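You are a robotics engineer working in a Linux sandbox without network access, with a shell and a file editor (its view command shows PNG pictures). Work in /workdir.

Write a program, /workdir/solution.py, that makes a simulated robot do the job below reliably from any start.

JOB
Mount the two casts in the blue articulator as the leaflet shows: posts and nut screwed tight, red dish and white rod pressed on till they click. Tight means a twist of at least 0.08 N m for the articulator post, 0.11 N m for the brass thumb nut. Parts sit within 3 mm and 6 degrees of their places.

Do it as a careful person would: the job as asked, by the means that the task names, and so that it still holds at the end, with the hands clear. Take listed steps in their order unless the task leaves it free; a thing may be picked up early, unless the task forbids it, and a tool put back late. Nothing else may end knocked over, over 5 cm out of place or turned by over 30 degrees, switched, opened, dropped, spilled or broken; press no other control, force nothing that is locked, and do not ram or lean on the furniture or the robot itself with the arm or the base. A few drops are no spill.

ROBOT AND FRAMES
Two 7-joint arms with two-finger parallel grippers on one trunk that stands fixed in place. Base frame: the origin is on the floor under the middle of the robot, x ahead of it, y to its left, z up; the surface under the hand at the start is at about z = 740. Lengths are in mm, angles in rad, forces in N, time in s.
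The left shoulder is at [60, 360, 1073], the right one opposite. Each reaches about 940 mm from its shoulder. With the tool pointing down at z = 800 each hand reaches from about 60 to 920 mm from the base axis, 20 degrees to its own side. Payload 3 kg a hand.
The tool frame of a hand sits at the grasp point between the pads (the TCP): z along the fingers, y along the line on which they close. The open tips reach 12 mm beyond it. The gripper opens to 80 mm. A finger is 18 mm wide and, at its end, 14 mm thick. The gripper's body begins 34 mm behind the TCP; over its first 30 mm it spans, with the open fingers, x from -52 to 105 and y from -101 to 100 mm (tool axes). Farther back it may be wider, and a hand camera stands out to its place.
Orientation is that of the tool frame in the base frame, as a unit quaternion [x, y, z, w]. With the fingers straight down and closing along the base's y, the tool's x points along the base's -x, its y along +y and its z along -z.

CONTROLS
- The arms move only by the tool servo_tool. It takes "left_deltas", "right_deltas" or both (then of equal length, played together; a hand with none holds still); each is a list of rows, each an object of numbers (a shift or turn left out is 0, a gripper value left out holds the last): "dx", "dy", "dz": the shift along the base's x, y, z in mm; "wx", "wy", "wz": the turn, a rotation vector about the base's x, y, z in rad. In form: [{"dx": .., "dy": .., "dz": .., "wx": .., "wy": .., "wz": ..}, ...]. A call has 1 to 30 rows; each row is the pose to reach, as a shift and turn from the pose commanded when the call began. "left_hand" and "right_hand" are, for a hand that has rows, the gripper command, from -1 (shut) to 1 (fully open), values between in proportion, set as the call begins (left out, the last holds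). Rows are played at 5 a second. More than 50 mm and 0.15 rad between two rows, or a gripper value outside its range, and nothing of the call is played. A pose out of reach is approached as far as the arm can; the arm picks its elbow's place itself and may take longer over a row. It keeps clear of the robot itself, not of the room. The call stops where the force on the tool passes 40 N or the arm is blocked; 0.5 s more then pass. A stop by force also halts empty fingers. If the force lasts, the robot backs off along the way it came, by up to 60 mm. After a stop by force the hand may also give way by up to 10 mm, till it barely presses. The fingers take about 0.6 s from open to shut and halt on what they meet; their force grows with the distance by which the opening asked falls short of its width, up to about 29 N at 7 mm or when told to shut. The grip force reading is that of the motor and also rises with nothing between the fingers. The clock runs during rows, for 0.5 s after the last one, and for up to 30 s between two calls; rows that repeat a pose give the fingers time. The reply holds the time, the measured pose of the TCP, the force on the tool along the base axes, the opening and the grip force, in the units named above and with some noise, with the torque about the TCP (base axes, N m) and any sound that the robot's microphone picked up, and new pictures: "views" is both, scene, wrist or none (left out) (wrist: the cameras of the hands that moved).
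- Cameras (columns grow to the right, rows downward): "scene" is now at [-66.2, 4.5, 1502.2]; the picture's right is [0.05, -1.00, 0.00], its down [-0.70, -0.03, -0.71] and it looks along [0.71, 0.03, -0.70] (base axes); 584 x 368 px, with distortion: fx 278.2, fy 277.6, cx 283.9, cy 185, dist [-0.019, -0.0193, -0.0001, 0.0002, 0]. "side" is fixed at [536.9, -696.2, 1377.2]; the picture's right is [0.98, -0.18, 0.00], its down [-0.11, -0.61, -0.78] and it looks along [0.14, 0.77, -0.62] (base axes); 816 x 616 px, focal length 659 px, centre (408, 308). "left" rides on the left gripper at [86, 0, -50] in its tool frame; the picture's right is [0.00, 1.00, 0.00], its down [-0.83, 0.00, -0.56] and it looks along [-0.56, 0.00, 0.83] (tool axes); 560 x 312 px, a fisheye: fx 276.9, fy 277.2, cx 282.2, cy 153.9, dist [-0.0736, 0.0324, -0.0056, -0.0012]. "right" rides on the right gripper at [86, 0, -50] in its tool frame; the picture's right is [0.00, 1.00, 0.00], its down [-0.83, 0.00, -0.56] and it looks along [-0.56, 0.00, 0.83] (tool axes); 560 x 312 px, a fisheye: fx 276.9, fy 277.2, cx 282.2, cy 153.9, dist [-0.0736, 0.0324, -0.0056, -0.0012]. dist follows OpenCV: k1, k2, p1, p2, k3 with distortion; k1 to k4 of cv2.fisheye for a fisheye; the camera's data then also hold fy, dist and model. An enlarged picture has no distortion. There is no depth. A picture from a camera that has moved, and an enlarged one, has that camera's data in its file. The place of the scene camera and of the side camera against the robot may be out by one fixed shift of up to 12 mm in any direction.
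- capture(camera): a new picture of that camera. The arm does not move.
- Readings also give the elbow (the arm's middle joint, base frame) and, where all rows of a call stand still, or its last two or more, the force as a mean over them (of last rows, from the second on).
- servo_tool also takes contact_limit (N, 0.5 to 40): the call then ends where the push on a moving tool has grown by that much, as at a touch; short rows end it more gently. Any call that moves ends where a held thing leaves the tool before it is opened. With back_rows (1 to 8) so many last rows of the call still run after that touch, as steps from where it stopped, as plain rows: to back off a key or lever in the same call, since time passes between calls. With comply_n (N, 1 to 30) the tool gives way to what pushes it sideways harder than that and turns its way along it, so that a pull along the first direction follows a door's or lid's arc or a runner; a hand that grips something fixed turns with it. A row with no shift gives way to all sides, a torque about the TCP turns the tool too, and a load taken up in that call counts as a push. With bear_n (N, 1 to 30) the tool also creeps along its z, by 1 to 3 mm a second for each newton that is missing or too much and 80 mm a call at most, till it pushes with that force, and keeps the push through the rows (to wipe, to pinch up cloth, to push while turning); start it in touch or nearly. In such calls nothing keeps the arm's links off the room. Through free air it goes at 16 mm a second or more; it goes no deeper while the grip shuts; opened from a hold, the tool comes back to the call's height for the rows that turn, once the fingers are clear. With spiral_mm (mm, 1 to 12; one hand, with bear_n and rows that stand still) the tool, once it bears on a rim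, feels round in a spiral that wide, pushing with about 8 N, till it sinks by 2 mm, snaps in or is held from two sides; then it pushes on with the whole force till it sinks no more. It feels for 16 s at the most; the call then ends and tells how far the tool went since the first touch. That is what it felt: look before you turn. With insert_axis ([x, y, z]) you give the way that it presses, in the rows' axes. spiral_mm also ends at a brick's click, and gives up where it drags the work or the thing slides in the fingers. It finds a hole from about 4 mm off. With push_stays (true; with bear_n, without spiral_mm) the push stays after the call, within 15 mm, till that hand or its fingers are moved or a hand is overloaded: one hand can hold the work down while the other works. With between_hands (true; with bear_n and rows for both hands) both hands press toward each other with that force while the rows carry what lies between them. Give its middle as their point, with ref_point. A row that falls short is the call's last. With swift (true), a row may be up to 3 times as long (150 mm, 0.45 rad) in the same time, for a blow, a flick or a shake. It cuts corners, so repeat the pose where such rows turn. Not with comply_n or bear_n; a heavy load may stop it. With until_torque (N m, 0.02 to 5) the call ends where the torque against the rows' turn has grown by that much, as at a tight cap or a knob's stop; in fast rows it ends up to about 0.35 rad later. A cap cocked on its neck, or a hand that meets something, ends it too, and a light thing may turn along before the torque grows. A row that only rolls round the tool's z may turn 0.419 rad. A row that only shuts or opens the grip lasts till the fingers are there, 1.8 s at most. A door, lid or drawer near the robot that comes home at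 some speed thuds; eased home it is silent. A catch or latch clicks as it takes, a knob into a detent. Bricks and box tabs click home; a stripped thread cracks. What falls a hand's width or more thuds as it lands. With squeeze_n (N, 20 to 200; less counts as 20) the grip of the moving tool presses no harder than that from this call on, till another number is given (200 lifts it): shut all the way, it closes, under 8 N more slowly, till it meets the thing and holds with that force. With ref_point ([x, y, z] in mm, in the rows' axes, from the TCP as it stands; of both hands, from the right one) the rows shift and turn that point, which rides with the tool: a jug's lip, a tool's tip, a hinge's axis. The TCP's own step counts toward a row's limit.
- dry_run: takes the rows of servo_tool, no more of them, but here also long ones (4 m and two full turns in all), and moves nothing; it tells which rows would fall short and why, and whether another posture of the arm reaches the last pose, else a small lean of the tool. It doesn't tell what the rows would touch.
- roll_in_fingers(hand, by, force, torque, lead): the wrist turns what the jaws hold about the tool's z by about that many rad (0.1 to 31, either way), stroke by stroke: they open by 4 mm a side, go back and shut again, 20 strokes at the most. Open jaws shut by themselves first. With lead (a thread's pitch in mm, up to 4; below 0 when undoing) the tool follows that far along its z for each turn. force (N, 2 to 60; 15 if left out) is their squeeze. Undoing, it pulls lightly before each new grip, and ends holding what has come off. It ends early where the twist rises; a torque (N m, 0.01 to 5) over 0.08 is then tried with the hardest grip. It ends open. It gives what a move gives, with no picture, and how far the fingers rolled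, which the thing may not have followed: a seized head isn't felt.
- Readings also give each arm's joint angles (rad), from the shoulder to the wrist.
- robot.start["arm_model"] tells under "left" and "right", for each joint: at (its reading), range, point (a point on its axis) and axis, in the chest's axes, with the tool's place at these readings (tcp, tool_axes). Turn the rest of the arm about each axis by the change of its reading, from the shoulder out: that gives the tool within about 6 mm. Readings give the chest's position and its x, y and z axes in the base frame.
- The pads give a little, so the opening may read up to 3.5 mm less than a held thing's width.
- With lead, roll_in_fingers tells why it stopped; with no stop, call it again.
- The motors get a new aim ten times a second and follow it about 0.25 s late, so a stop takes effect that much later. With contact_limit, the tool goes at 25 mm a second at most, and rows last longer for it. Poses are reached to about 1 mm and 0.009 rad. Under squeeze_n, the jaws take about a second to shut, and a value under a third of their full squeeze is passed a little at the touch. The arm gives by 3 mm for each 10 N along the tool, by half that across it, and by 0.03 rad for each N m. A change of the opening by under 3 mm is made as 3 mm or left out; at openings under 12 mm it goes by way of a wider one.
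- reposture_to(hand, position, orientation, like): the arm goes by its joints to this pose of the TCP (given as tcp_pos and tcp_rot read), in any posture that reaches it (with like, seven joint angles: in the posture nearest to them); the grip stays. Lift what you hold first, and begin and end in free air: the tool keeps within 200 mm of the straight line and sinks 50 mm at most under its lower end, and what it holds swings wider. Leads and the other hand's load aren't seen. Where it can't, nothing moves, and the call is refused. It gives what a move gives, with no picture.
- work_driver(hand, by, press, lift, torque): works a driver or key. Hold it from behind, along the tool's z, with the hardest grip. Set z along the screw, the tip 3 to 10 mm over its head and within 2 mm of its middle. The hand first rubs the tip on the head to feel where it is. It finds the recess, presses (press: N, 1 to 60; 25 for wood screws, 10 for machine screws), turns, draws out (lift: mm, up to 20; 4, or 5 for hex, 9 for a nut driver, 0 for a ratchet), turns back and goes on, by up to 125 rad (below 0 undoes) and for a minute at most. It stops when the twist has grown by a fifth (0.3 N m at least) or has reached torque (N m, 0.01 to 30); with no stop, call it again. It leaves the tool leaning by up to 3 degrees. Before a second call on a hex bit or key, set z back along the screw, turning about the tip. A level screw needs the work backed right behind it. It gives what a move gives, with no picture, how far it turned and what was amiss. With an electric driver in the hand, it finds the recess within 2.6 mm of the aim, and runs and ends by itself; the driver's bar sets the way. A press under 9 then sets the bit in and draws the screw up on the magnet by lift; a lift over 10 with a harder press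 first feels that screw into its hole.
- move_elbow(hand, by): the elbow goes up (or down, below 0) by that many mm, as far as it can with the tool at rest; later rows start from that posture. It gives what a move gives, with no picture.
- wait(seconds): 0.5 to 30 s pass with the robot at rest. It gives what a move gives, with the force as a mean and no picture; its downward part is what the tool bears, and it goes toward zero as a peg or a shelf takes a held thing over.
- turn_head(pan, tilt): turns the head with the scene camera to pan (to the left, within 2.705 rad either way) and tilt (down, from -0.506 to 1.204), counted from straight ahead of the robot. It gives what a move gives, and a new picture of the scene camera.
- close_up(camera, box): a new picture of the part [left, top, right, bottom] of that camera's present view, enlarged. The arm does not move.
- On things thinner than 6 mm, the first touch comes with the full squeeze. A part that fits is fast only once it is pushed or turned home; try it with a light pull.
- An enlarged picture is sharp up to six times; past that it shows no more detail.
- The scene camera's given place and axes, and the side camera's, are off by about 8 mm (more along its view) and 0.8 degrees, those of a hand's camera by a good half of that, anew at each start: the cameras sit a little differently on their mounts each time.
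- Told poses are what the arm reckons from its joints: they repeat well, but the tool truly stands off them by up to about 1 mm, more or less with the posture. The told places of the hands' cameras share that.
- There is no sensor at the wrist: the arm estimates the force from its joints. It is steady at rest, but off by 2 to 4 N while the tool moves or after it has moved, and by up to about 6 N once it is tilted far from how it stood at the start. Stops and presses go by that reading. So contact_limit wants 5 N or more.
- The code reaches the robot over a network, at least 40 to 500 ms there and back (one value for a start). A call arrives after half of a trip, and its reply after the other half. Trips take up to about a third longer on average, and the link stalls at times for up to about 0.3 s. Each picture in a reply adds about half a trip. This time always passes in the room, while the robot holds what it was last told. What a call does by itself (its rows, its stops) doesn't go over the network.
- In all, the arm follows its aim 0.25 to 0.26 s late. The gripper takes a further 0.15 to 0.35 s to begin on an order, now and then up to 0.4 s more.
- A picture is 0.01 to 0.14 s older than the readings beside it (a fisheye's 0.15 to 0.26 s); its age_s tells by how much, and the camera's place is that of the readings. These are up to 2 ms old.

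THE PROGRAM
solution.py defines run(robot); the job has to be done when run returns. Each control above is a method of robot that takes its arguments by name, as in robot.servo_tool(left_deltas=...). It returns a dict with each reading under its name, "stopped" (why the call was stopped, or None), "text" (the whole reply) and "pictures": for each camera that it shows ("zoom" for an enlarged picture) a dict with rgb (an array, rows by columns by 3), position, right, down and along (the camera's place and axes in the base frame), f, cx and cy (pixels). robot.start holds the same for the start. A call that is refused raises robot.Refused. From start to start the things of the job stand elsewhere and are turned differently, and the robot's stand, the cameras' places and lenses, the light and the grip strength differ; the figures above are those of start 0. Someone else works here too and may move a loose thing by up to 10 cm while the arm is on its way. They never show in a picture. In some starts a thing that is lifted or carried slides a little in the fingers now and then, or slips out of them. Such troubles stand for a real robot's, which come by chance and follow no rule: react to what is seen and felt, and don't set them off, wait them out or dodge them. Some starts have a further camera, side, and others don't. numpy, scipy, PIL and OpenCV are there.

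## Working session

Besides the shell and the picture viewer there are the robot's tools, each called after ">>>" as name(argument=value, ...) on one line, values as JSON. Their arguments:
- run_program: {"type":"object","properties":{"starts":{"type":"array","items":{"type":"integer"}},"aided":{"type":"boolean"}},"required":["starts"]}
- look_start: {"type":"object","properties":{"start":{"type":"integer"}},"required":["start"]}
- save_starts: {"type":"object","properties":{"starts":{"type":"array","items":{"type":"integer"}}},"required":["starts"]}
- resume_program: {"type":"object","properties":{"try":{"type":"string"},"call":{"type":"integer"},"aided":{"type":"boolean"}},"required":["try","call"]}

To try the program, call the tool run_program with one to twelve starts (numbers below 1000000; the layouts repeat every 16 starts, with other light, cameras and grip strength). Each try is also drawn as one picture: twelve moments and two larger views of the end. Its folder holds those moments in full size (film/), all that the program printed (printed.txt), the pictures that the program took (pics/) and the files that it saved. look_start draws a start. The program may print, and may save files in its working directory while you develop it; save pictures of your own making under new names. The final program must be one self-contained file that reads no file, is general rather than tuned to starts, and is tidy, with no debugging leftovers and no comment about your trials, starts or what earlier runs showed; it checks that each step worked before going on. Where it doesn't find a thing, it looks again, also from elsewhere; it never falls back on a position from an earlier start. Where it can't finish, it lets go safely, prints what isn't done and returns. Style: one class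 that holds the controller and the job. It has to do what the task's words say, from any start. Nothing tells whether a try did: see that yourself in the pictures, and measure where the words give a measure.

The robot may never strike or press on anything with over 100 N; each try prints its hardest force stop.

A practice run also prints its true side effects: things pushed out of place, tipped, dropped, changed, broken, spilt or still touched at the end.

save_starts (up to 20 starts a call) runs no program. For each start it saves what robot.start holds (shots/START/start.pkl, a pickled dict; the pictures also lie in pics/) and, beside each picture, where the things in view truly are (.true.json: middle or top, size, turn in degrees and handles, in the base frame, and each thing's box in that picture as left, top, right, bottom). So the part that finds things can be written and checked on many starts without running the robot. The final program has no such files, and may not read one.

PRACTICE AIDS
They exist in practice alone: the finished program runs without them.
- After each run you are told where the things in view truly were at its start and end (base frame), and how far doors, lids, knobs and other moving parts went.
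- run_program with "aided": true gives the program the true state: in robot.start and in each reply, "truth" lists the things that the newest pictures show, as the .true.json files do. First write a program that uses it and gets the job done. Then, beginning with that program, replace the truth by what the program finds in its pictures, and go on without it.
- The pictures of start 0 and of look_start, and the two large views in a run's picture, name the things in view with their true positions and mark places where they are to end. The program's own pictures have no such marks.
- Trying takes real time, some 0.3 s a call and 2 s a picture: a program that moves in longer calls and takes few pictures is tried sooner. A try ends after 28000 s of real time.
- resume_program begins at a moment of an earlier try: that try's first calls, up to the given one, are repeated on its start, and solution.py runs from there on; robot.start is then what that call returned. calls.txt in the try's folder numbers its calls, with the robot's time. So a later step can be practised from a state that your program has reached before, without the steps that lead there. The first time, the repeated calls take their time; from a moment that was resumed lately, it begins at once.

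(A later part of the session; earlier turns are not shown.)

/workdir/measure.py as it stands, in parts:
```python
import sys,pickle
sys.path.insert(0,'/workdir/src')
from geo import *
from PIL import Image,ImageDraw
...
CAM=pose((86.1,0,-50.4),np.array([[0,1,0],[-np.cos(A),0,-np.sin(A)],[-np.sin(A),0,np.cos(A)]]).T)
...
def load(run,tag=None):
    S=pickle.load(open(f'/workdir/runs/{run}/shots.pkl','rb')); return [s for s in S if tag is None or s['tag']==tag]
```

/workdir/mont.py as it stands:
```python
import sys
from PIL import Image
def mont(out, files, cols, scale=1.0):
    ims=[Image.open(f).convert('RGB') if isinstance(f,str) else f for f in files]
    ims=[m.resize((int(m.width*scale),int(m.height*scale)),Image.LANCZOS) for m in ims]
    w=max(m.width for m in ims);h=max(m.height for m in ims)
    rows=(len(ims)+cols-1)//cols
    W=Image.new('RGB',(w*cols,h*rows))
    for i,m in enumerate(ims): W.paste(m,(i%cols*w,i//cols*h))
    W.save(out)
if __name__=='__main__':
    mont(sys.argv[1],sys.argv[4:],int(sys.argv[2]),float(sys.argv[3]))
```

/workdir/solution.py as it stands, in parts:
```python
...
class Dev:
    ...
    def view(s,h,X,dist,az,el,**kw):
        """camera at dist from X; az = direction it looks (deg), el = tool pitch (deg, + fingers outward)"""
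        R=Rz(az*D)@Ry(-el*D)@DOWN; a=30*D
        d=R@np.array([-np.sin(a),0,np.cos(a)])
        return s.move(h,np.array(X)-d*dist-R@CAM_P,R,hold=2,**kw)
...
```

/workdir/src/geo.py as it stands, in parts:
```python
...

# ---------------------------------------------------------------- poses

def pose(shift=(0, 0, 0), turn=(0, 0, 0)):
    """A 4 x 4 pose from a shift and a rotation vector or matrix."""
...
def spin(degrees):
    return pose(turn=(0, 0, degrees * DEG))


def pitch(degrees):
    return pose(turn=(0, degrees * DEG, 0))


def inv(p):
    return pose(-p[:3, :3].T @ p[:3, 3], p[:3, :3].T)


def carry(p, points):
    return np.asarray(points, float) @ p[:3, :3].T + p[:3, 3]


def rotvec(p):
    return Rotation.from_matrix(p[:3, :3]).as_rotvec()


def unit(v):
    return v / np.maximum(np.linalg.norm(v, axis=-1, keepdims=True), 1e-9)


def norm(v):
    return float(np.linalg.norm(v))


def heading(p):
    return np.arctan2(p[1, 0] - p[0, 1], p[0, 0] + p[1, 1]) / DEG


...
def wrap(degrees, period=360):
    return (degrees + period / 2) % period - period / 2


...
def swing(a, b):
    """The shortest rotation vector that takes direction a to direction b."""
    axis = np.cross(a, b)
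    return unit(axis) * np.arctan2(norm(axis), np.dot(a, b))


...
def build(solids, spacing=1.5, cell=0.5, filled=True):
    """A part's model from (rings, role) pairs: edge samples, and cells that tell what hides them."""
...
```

```bash
cd /workdir; cat > src/head.py <<'E'
"""Mounts two dental casts in the blue articulator, in the order of its leaflet.

The parts are found by their colours and measured by fitting their shapes to the edges in the hand
cameras' pictures. Each is looked at again before it is taken, before it is set down and afterwards.
Lengths are in mm and angles in degrees, unless they go to the robot.
"""

from types import SimpleNamespace as Record

import cv2
import numpy as np
from scipy.spatial.transform import Rotation

DEG = np.pi / 180
UP = np.array([0.0, 0.0, 1.0])
E
python3 - <<'E'
s=open('/workdir/src/geo.py').read()
open('/workdir/geo.py','w').write(s)   # frozen copy for the old measuring tools
s=s[s.index('# ---------------------------------------------------------------- poses'):]
open('/workdir/src/geo.py','w').write(s)
m=open('/workdir/measure.py').read().replace("sys.path.insert(0,'/workdir/src')\n","")
open('/workdir/measure.py','w').write(m)
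E
cat > src/arm.py <<'E'
# ---------------------------------------------------------------- the robot's build

SIDES = {"left": 1, "right": -1}
SHOULDER = np.array([60.0, 360.0, 1073.0])
UPPER_ARM, FOREARM, WRIST_OFFSET, WRIST_TO_TCP, FOREARM_DIP = 326.6, 392.8, 88.0, 207.0, 12.1 * DEG
STRETCH = 700.0
EASY_JOINTS = [0.0, 0.3, 0.0, 1.9, 0.0, 0.9, 0.0]
DOWN = pose(turn=np.diag([-1.0, 1.0, -1.0]))
CAMERA = pose((86.2, 0, -50.4)) @ pitch(-34.2) @ spin(90)


def shoulder(hand):
    return SHOULDER * (1, SIDES[hand], 1)


def posture(hand, tools):
    """For tool poses: the span from shoulder to wrist, the wrist's bend, and the hand's roll from mid-range."""
    axis = tools[..., :3, 2]
    flange = tools[..., :3, 3] - WRIST_TO_TCP * axis - shoulder(hand)
    level_out = np.cross(axis, unit(np.cross(UP, flange)))
    out = unit(level_out)
    for _ in range(3):
        wrist = flange - WRIST_OFFSET * out
        span = np.linalg.norm(wrist, axis=-1, keepdims=True)
        dip = np.arccos(np.clip((span ** 2 + FOREARM ** 2 - UPPER_ARM ** 2) / (2 * span * FOREARM), -1, 1)) + FOREARM_DIP
        line = wrist / span
        forearm = line * np.cos(dip) - unit(UP - line * line[..., 2:]) * np.sin(dip)
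        across = forearm - axis * dot(forearm, axis)[..., None]
        out = unit(across + level_out * np.maximum(0.35 - dot(across, level_out), 0)[..., None])
    bend = np.arctan2(dot(across, unit(level_out)), dot(forearm, axis)) / DEG
    ahead = -tools[..., :3, 0]
    roll = np.arctan2(dot(np.cross(ahead, out), axis), dot(ahead, out)) / DEG
    return span[..., 0], bend, wrap(roll + 45 * SIDES[hand])


def within_reach(hand, tool):
    """The tool pose, drawn toward the shoulder as far as it is out of easy reach."""
    for _ in range(3):
        excess = max(posture(hand, tool)[0] - STRETCH + 15, 0)
        tool = pose(unit((shoulder(hand) - tool[:3, 3]) * (1, 1, 0)) * excess) @ tool
    return tool


def stations(hand, start, goal, pace):
    """Tool poses from start to goal, turning the way round that the hand's roll allows."""
    ends = []
    for tool in (start, goal):
        tilt = swing(-UP, tool[:3, 2])
        arm = tool[:3, 3] - shoulder(hand)
        rough = np.arctan2(arm[1], arm[0]) / DEG + posture(hand, tool)[2] - 45 * SIDES[hand]
        yaw = rough + wrap(heading(pose(turn=-tilt) @ tool @ DOWN) - rough)
        ends.append(np.r_[tool[:3, 3], tilt[:2], yaw * DEG])
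    way = ends[1] - ends[0]
    count = int(max(norm(way[:3]) / pace, norm(way[3:]) / 0.09)) + 1
    mixed = ends[0] + way * np.arange(1, count + 1)[:, None] / count
    return [pose(m[:3], (m[3], m[4], 0)) @ spin(m[5] / DEG) @ DOWN for m in mixed]
E
python3 - <<'E'
s=open('/workdir/src/geo.py').read()
s=s.replace('''def heading(p):''','''def dot(a, b):
    return (a * b).sum(-1)


def heading(p):''')
open('/workdir/src/geo.py','w').write(s)
E
cat > src/sight.py <<'E'
# ---------------------------------------------------------------- pictures

def told_pose(picture):
    u, _, v = np.linalg.svd(np.c_[picture["right"], picture["down"], picture["along"]])
    return pose(picture["position"], u @ v)


def make_view(picture, lens, opening=None):
    """An enlarged picture with its camera. The lens holds that camera's calibration."""
    return Record(rgb=picture["rgb"], f=picture["f"], centre=np.array([picture["cx"], picture["cy"]]) - 0.5,
                  told=told_pose(picture), lens=lens, opening=opening, cache={})


def eye_pose(view):
    return view.told @ view.lens.mount


def project(view, points):
    local = carry(inv(eye_pose(view)), points)
    return local[..., :2] / np.maximum(local[..., 2:], 1.0) * view.f + view.centre, local


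def cast_rays(view, pixels, height):
    """Where the rays through these pixels meet a level plane."""
    eye = eye_pose(view)
    rays = np.c_[(np.atleast_2d(pixels) - view.centre) / view.f, np.ones(len(np.atleast_2d(pixels)))] @ eye[:3, :3].T
    return eye[:3, 3] + rays * (height - eye[2, 3]) / np.minimum(rays[:, 2:], -1e-3)


def fisheye_box(picture, centre, half):
    """The box of a fisheye picture whose enlargement shows the square centre +- half of the unit image plane."""
    rays = np.array([[centre[0] - half, centre[1]], [centre[0] + half, centre[1]], centre], float)
    matrix = np.array([[picture["f"], 0, picture["cx"]], [0, picture["fy"], picture["cy"]], [0, 0, 1]])
    left, right, middle = cv2.fisheye.distortPoints(rays[None], matrix, np.array(picture["dist"], float))[0]
    height, width = picture["rgb"].shape[:2]
    row = np.clip(middle[1], 4, height - 4)
    return [int(round(v)) for v in (np.clip(left[0], 0, width - 40), row - 4, np.clip(right[0], 40, width), row + 4)]
E
cat > build.py <<'E'
import sys,os
names=[n for n in('head','geo','arm','parts','sight','plan','job') if os.path.exists(f'/workdir/src/{n}.py')]
s='\n\n\n'.join(open(f'/workdir/src/{n}.py').read().strip('\n') for n in names)+'\n'
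open('/workdir/sol.py','w').write(s)
for extra in sys.argv[1:]: s+='\n\n'+open(extra).read()
open('/workdir/solution.py','w').write(s)
E
cat > src/job.py <<'E'
# ---------------------------------------------------------------- the controller and the job

TABLE = 740.0
ROW_KEYS = ("dx", "dy", "dz", "wx", "wy", "wz")


class Mounting:
    """Drives the two arms through the leaflet's steps."""

    def __init__(self, robot):
        self.robot = robot
        self.state = dict(robot.start)
        self.fisheyes = {hand: robot.capture(camera=hand)["pictures"][hand] for hand in SIDES}
        self.lenses = {name: Record(mount=np.eye(4), gain=np.ones(3)) for name in (*SIDES, "scene")}

    # ------------------------------------------------------------ moving

    def note(self, reply):
        self.state.update(reply)
        return reply

    def tool(self, hand):
        return pose(self.state[hand + "_tcp_pos"], Rotation.from_quat(self.state[hand + "_tcp_rot"]).as_matrix())

    def opening(self, hand):
        return self.state[hand + "_gripper_width"]

    def play(self, hand, poses, **options):
        """Sends the tool through the poses. Returns why it stopped early, or None."""
        base = self.tool(hand)
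        for first in range(0, len(poses), 30):
            chunk = poses[first:first + 30]
            rows = [dict(zip(ROW_KEYS, map(float, np.r_[p[:3, 3] - base[:3, 3], rotvec(p @ inv(base))]))) for p in chunk]
            stopped = self.note(self.robot.servo_tool(**{hand + "_deltas": rows}, **options))["stopped"]
            if stopped:
                return stopped
            base = chunk[-1]
        return None

    def glide(self, hand, *goals, pace=35, **options):
        poses = [self.tool(hand)]
        for goal in goals:
            poses += stations(hand, poses[-1], goal, pace)
        return self.play(hand, poses[1:] + poses[-1:], **options)

    def set_fingers(self, hand, width):
        self.play(hand, [self.tool(hand)], **{hand + "_hand": float(np.clip(width / 40 - 1, -1, 1))})

    def park(self, hand):
        place = [620.0, 520.0 * SIDES[hand], TABLE + 270]
        self.note(self.robot.reposture_to(hand=hand, position=place, orientation=[0, 1, 0, 0], like=EASY_JOINTS))

    # ------------------------------------------------------------ looking

    def shoot(self, hand, point, radius):
        """An enlarged picture of what lies within a radius of a point."""
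        lens = self.lenses[hand]
        local = carry(inv(self.tool(hand) @ CAMERA @ lens.mount), point)
        half = np.clip(radius * norm(local) / local[2] ** 2, 0.17, 0.75)
        box = fisheye_box(self.fisheyes[hand], local[:2] / local[2], half)
        return make_view(self.robot.close_up(camera=hand, box=box)["pictures"]["zoom"], lens, self.opening(hand))

    def vantage(self, hand, point, distance, azimuth, slope):
        """A tool pose whose camera looks at a point, heading by azimuth and so many degrees off the vertical."""
        turn = spin(azimuth) @ pitch(15 - 0.9 * slope) @ DOWN
        eye = point - distance * (spin(azimuth) @ pitch(-slope))[:3, :3] @ -UP
        return within_reach(hand, pose(eye - carry(turn, CAMERA[:3, 3])) @ turn)
E
cat > exp.py <<'E'
import pickle
def run(robot):
    m=Mounting(robot)
    for h in SIDES: m.park(h)
    t=[t for t in robot.start['truth'] if 'frame' in t['name']][0]
    F=np.array(t['centre'])+np.random.default_rng(int(t['centre'][1]+500)).normal(0,8,3)*(1,1,0)
    r=robot.turn_head(pan=0,tilt=.78); V={}
    V['scene']=make_view(robot.close_up(camera='scene',box=[150,100,420,270])['pictures']['zoom'],m.lenses['scene'])
    for h,sg in SIDES.items():
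        V[h]=dict(finger=[],survey=[],frame=[])
        for w in(30,80):
            m.set_fingers(h,w); V[h]['finger'].append(m.shoot(h,m.tool(h)[:3,3],w/2+20))
        for dy in(420,290,160,30):
            p=np.array([F[0]-70,F[1]+dy*sg,TABLE])
            g=m.vantage(h,p,340,0,10); s=m.glide(h,g); V[h]['survey'].append(m.shoot(h,p,235))
            print(h,dy,s,(m.tool(h)[:3,3]-g[:3,3]).round(1),g[:3,3].round(),m.state[h+'_joint angles'],np.round(posture(h,g)))
        for az,sl in((25,35),(-35,50),(-70,20),(-130,25)):
            g=m.vantage(h,F,300,az*sg,sl); s=m.glide(h,g); V[h]['frame'].append(m.shoot(h,F,135))
            print(h,az,s,(m.tool(h)[:3,3]-g[:3,3]).round(1),g[:3,3].round(),m.state[h+'_joint angles'],np.round(posture(h,g)))
        m.glide(h,pose((620,520*sg,1010))@DOWN)
    pickle.dump(V,open('views.pkl','wb'))
    print('.'*2000)
E
python3 build.py exp.py; python3 -c "
from sol import *
print(CAMERA.round(3)); print(posture('left',pose((640,360,1000))@DOWN), posture('left',pose((640,360,1000))@spin(-45)@DOWN),posture('left',pose((700,360,800))@pitch(-25)@DOWN))
import measure; print(measure.CAM.round(3))"
```

```text
[[  0.     -0.827  -0.562  86.2  ]
 [  1.      0.      0.      0.   ]
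 [  0.     -0.562   0.827 -50.4  ]
 [  0.      0.      0.      1.   ]]
(array(509.9215626), np.float64(53.30731260999447), np.float64(45.0)) (array(509.9215626), np.float64(53.30731260999447), np.float64(0.0)) (array(488.3971742), np.float64(-3.4075894817416126), np.float64(45.0))
[[  0.     -0.827  -0.562  86.1  ]
 [  1.      0.      0.      0.   ]
 [  0.     -0.562   0.827 -50.4  ]
 [  0.      0.      0.      1.   ]]
```

>>> run_program(starts=[1,8], aided=true)

```text
start 1: the program ran to its end; ended at 66 s after 48 calls; force stops 0; side effects: none; picture: runs/010_start1/film.png
truly, at the start (base frame, mm): blue articulator frame middle [800.0, 130.0, 755.0], turned -90.0 degrees; black mounting plate middle [702.0, 273.0, 754.0], turned -90.0 degrees; yellow lower cast middle [702.0, 360.0, 769.0], turned -90.0 degrees; purple bite record middle [682.0, 448.0, 753.0], turned 154.0 degrees; green upper cast middle [802.0, 453.0, 769.0], turned -90.0 degrees; orange mounting plate middle [800.0, 357.0, 765.0], turned -90.0 degrees; blue articulator bow middle [750.0, -160.0, 765.0], turned -90.0 degrees; guide pin middle [778.0, -53.0, 819.0], turned -90.0 degrees; articulator post middle [750.0, -5.0, 800.0], turned -90.0 degrees; articulator post middle [812.0, -5.0, 800.0], turned -90.0 degrees; red guide dish middle [800.0, 273.0, 754.0], turned -90.0 degrees; brass thumb nut middle [705.0, 21.0, 755.0], turned 47.0 degrees; white rest rod middle [679.0, -48.0, 755.0], turned -126.0 degrees; address label middle [709.0, -330.0, 815.0], turned -90.0 degrees; wooden parts board middle [750.0, -105.0, 765.0], turned -90.0 degrees; label feeder middle [741.0, -330.0, 777.0], turned -90.0 degrees
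truly, at the end (base frame, mm): blue articulator frame middle [800.0, 130.0, 755.0], turned -90.0 degrees; black mounting plate middle [702.0, 273.0, 754.0], turned -90.0 degrees; yellow lower cast middle [702.0, 360.0, 769.0], turned -90.0 degrees; purple bite record middle [682.0, 448.0, 753.0], turned 154.0 degrees; green upper cast middle [802.0, 453.0, 769.0], turned -90.0 degrees; orange mounting plate middle [800.0, 357.0, 765.0], turned -90.0 degrees; blue articulator bow middle [750.0, -160.0, 765.0], turned -90.0 degrees; guide pin middle [778.0, -53.0, 819.0], turned -90.0 degrees; articulator post middle [750.0, -5.0, 800.0], turned -90.0 degrees; articulator post middle [812.0, -5.0, 800.0], turned -90.0 degrees; red guide dish middle [800.0, 273.0, 754.0], turned -90.0 degrees; brass thumb nut middle [705.0, 21.0, 755.0], turned 47.0 degrees; white rest rod middle [679.0, -48.0, 755.0], turned -126.0 degrees; folded teal t-shirt middle [744.0, 632.0, 792.0], turned -90.0 degrees; address label middle [709.0, -330.0, 815.0], turned -90.0 degrees; folded teal t-shirt middle [745.0, 633.0, 771.0], turned -89.0 degrees
63, 1.391, 0.613] [685.  80. -77.]
right 25 None [-0.3 -0.   0.3] [686. 123. 977.] [0.693, 0.826, 0.026, 1.11, -0.314, 1.096, 1.274] [ 685.   64. -117.]
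right -35 None [ 0.3 -0.4 -0.2] [701.  58. 947.] [0.295, 0.639, 0.3, 1.695, -0.398, 0.33, 0.227] [586.  17. -41.]
right -70 None [-0.4 -0.6 -0.3] [708.  58. 991.] [0.276, 0.85, 0.483, 1.086, -0.34, 1.243, -0.511] [685.  70.  -7.]
right -130 None [0.7 0.8 0.2] [708.  32. 988.] [0.131, 0.901, 0.663, 1.073, -0.386, 1.319, -1.583] [685.  74.  58.]
................................................................................................................................................................................................................................................................................................................................................................................................................................................................................................................................................................................................................................................................................................................................................................................................................................................................................................................................................................................................................................................................................................................................................................................................................................................................................................................................................................................................................................................................................................................................................................................................................................................................................................................................................................................................................................................................................................................................................................................................................................................................................

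start 8: the program ran to its end; ended at 60 s after 48 calls; force stops 0; side effects: none; picture: runs/010_start8/film.png
truly, at the start (base frame, mm): blue articulator frame middle [733.0, 70.0, 755.0], turned -88.0 degrees; black mounting plate middle [652.0, 223.0, 754.0], turned -90.0 degrees; yellow lower cast middle [652.0, 310.0, 769.0], turned -90.0 degrees; purple bite record middle [649.0, 403.0, 753.0], turned -90.0 degrees; green upper cast middle [815.0, 407.0, 764.0], turned -90.0 degrees; orange mounting plate middle [750.0, 307.0, 765.0], turned -90.0 degrees; blue articulator bow middle [701.0, -210.0, 765.0], turned -90.0 degrees; guide pin middle [728.0, -103.0, 819.0], turned -90.0 degrees; articulator post middle [700.0, -55.0, 800.0], turned -90.0 degrees; articulator post middle [762.0, -55.0, 800.0], turned -90.0 degrees; red guide dish middle [750.0, 223.0, 754.0], turned -90.0 degrees; brass thumb nut middle [597.0, -38.0, 751.0], turned 82.0 degrees; white rest rod middle [681.0, -99.0, 755.0], turned -136.0 degrees; address label middle [659.0, -380.0, 815.0], turned -90.0 degrees; grey cast board middle [700.0, 315.0, 744.0], turned -90.0 degrees; label feeder middle [691.0, -380.0, 777.0], turned -90.0 degrees
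truly, at the end (base frame, mm): blue articulator frame middle [733.0, 70.0, 755.0], turned -88.0 degrees; black mounting plate middle [652.0, 223.0, 754.0], turned -90.0 degrees; yellow lower cast middle [652.0, 310.0, 769.0], turned -90.0 degrees; purple bite record middle [649.0, 403.0, 753.0], turned -90.0 degrees; green upper cast middle [815.0, 407.0, 764.0], turned -90.0 degrees; orange mounting plate middle [750.0, 307.0, 765.0], turned -90.0 degrees; blue articulator bow middle [701.0, -210.0, 765.0], turned -90.0 degrees; guide pin middle [728.0, -103.0, 819.0], turned -90.0 degrees; articulator post middle [700.0, -55.0, 800.0], turned -90.0 degrees; articulator post middle [762.0, -55.0, 800.0], turned -90.0 degrees; red guide dish middle [750.0, 223.0, 754.0], turned -90.0 degrees; brass thumb nut middle [597.0, -38.0, 751.0], turned 82.0 degrees; white rest rod middle [681.0, -99.0, 755.0], turned -136.0 degrees; folded teal t-shirt middle [694.0, 582.0, 792.0], turned -90.0 degrees; address label middle [659.0, -380.0, 815.0], turned -90.0 degrees; folded teal t-shirt middle [695.0, 583.0, 771.0], turned -89.0 degrees
 1.386, 0.62] [682.  80. -76.]
right 25 None [-0.1 -0.5  0.6] [657. 100. 977.] [0.667, 0.672, 0.056, 1.365, -0.344, 1.009, 1.318] [ 649.   57. -120.]
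right -35 None [ 0.1 -0.  -0.2] [618.  -6. 947.] [0.208, 0.377, 0.321, 2.135, -0.403, 0.134, 0.25] [482.   7. -39.]
right -70 None [-0.4  0.4 -0.5] [712.  50. 991.] [0.257, 0.855, 0.501, 1.08, -0.36, 1.246, -0.515] [685.  70.  -6.]
right -130 None [ 0.6 -0.4 -0.2] [713.  22. 988.] [0.08, 0.916, 0.726, 1.08, -0.438, 1.326, -1.573] [685.  74.  59.]
................................................................................................................................................................................................................................................................................................................................................................................................................................................................................................................................................................................................................................................................................................................................................................................................................................................................................................................................................................................................................................................................................................................................................................................................................................................................................................................................................................................................................................................................................................................................................................................................................................................................................................................................................................................................................................................................................................................................................................................................................................................................................
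```

```bash
cd /workdir
python3 - <<'E'
import pickle
from sol import *
from mont import mont
from PIL import Image
V=pickle.load(open('runs/010_start8/views.pkl','rb'))
ims=[v.rgb for v in V['left']['survey']+V['right']['survey'][::-1]+V['right']['frame']+V['left']['finger']+V['right']['finger'][:1]]+[V['scene'].rgb]
mont('pics/m.png',[Image.fromarray(cv2.resize(i,(560,560))) for i in ims],4,.75)
print([round(v.f) for v in V['left']['survey']+V['left']['frame']+V['left']['finger']])
E
```

```text
[366, 366, 367, 367, 571, 584, 561, 567, 642, 367]
```

View /workdir/pics/m.png

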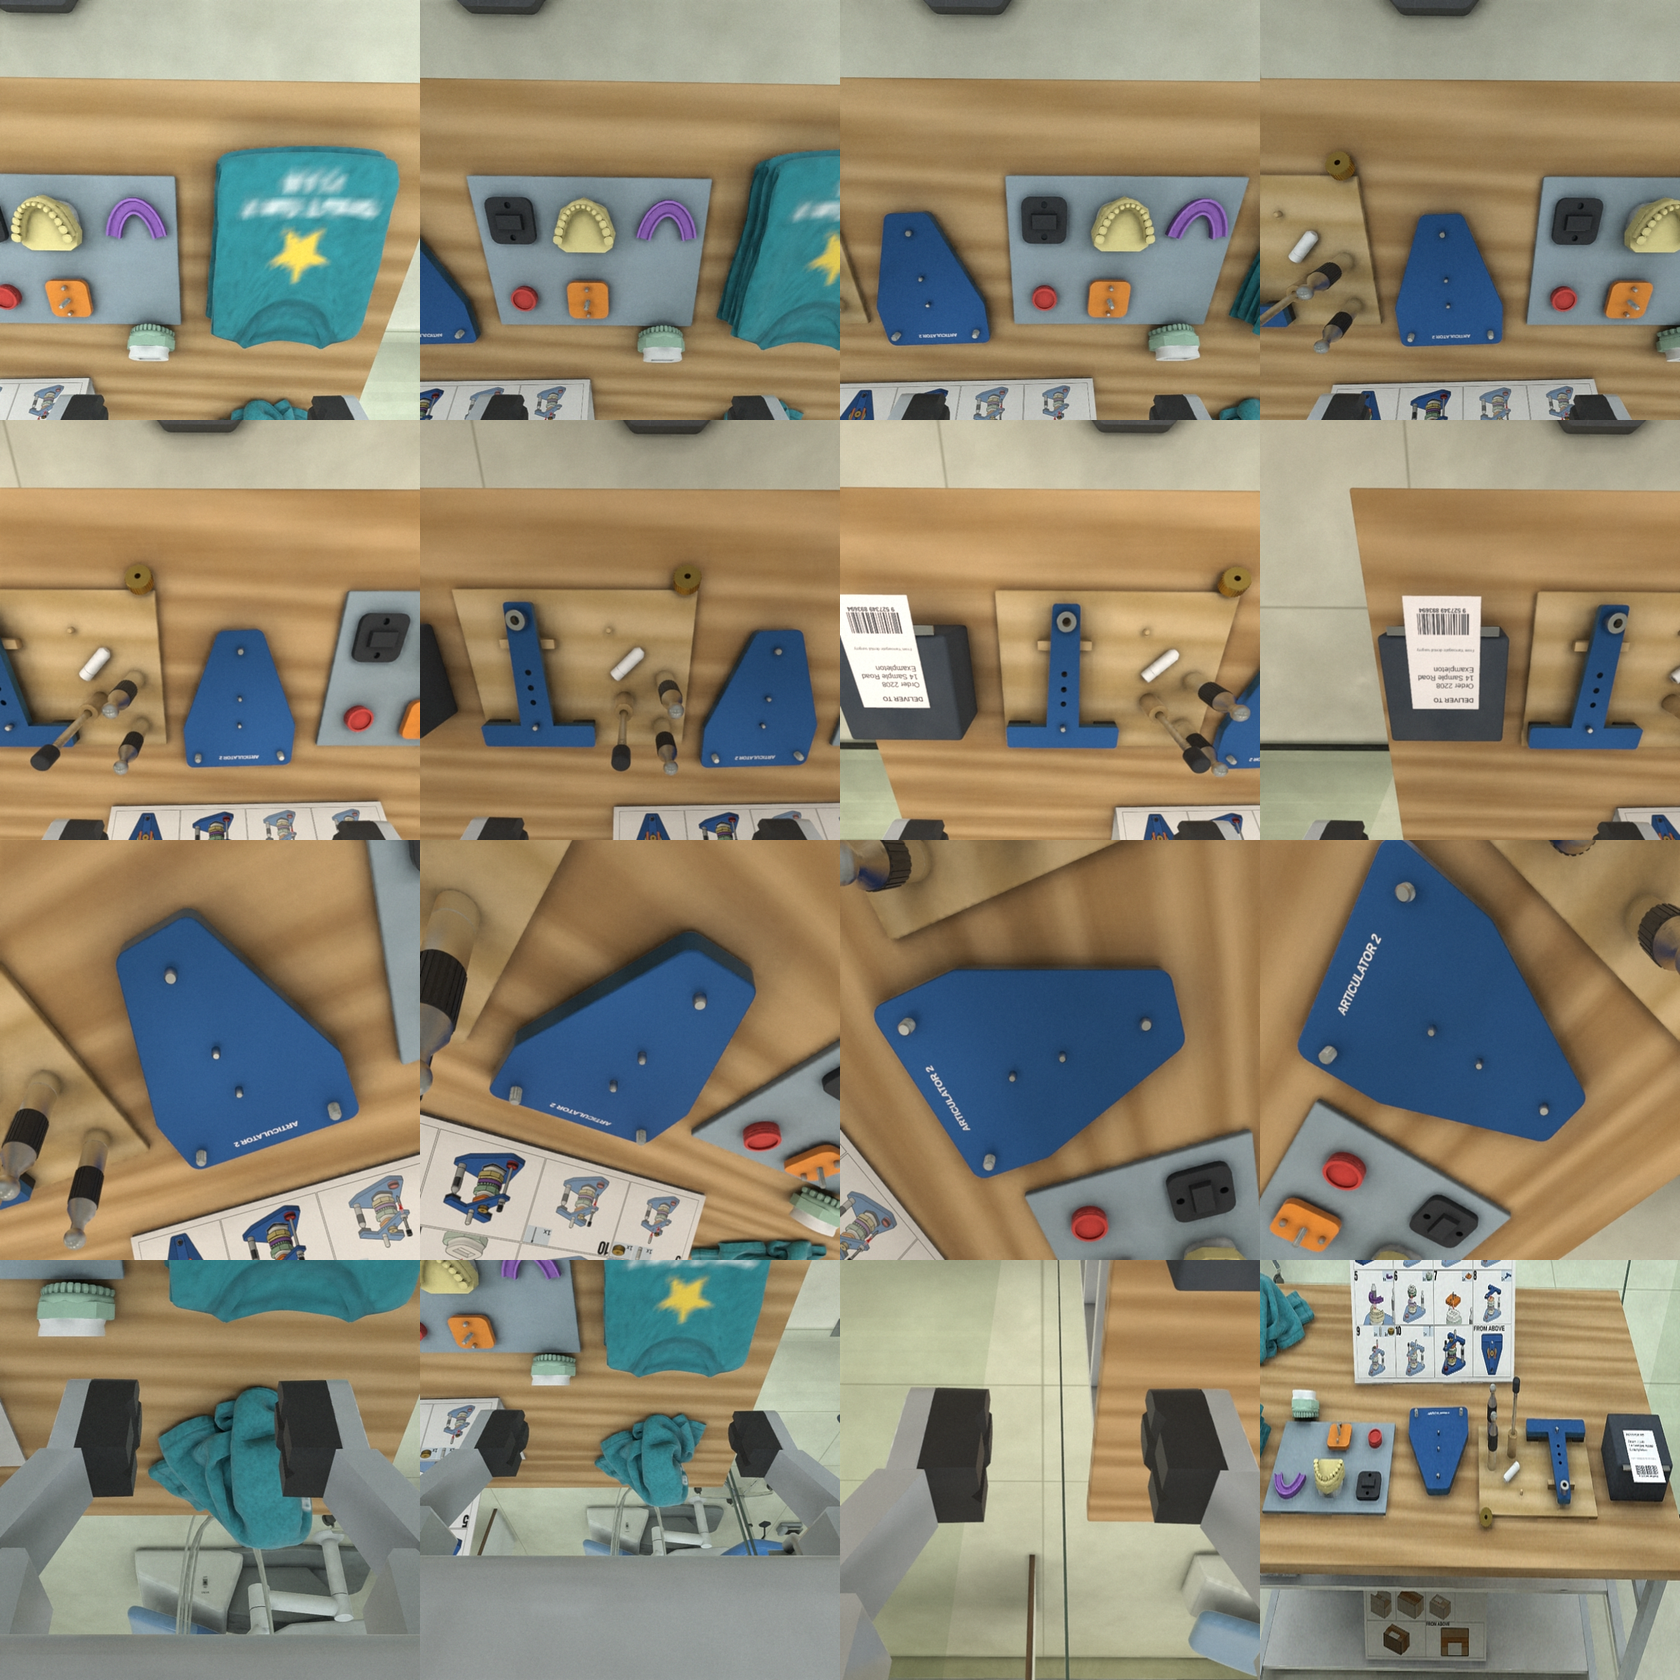

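```bash
cd /workdir; cat > exp.py <<'E'
import pickle
def run(robot):
    m=Mounting(robot)
    for h in SIDES: m.park(h)
    t=[t for t in robot.start['truth'] if 'frame' in t['name']][0]
    F=np.array(t['centre'])+np.random.default_rng(int(t['centre'][1]+500)).normal(0,8,3)*(1,1,0)
    r=robot.turn_head(pan=0,tilt=.78); V={'truth0':r['truth']}
    V['scene']=make_view(robot.close_up(camera='scene',box=[150,100,420,270])['pictures']['zoom'],m.lenses['scene'])
    for h,sg in SIDES.items():
        V[h]=dict(finger=[],survey=[],frame=[])
        for w in(30,80):
            m.set_fingers(h,w); V[h]['finger'].append(m.shoot(h,m.tool(h)[:3,3],w/2+18))
        for dy in(420,290,160,30):
            p=np.array([F[0]-50,F[1]+dy*sg,TABLE])
            g=m.vantage(h,p,340,0,10); s=m.glide(h,g); V[h]['survey'].append(m.shoot(h,p,225))
        for az,sl in((25,35),(-35,50),(-70,20),(-130,25)):
            g=m.vantage(h,F,300,az*sg,sl); s=m.glide(h,g); V[h]['frame'].append(m.shoot(h,F,135))
        m.glide(h,pose((620,520*sg,1010))@DOWN)
    V['truth']=robot.capture(camera='scene')['truth']
    pickle.dump(V,open('views.pkl','wb'))
E
python3 build.py exp.py
```

```text
(no output)
```

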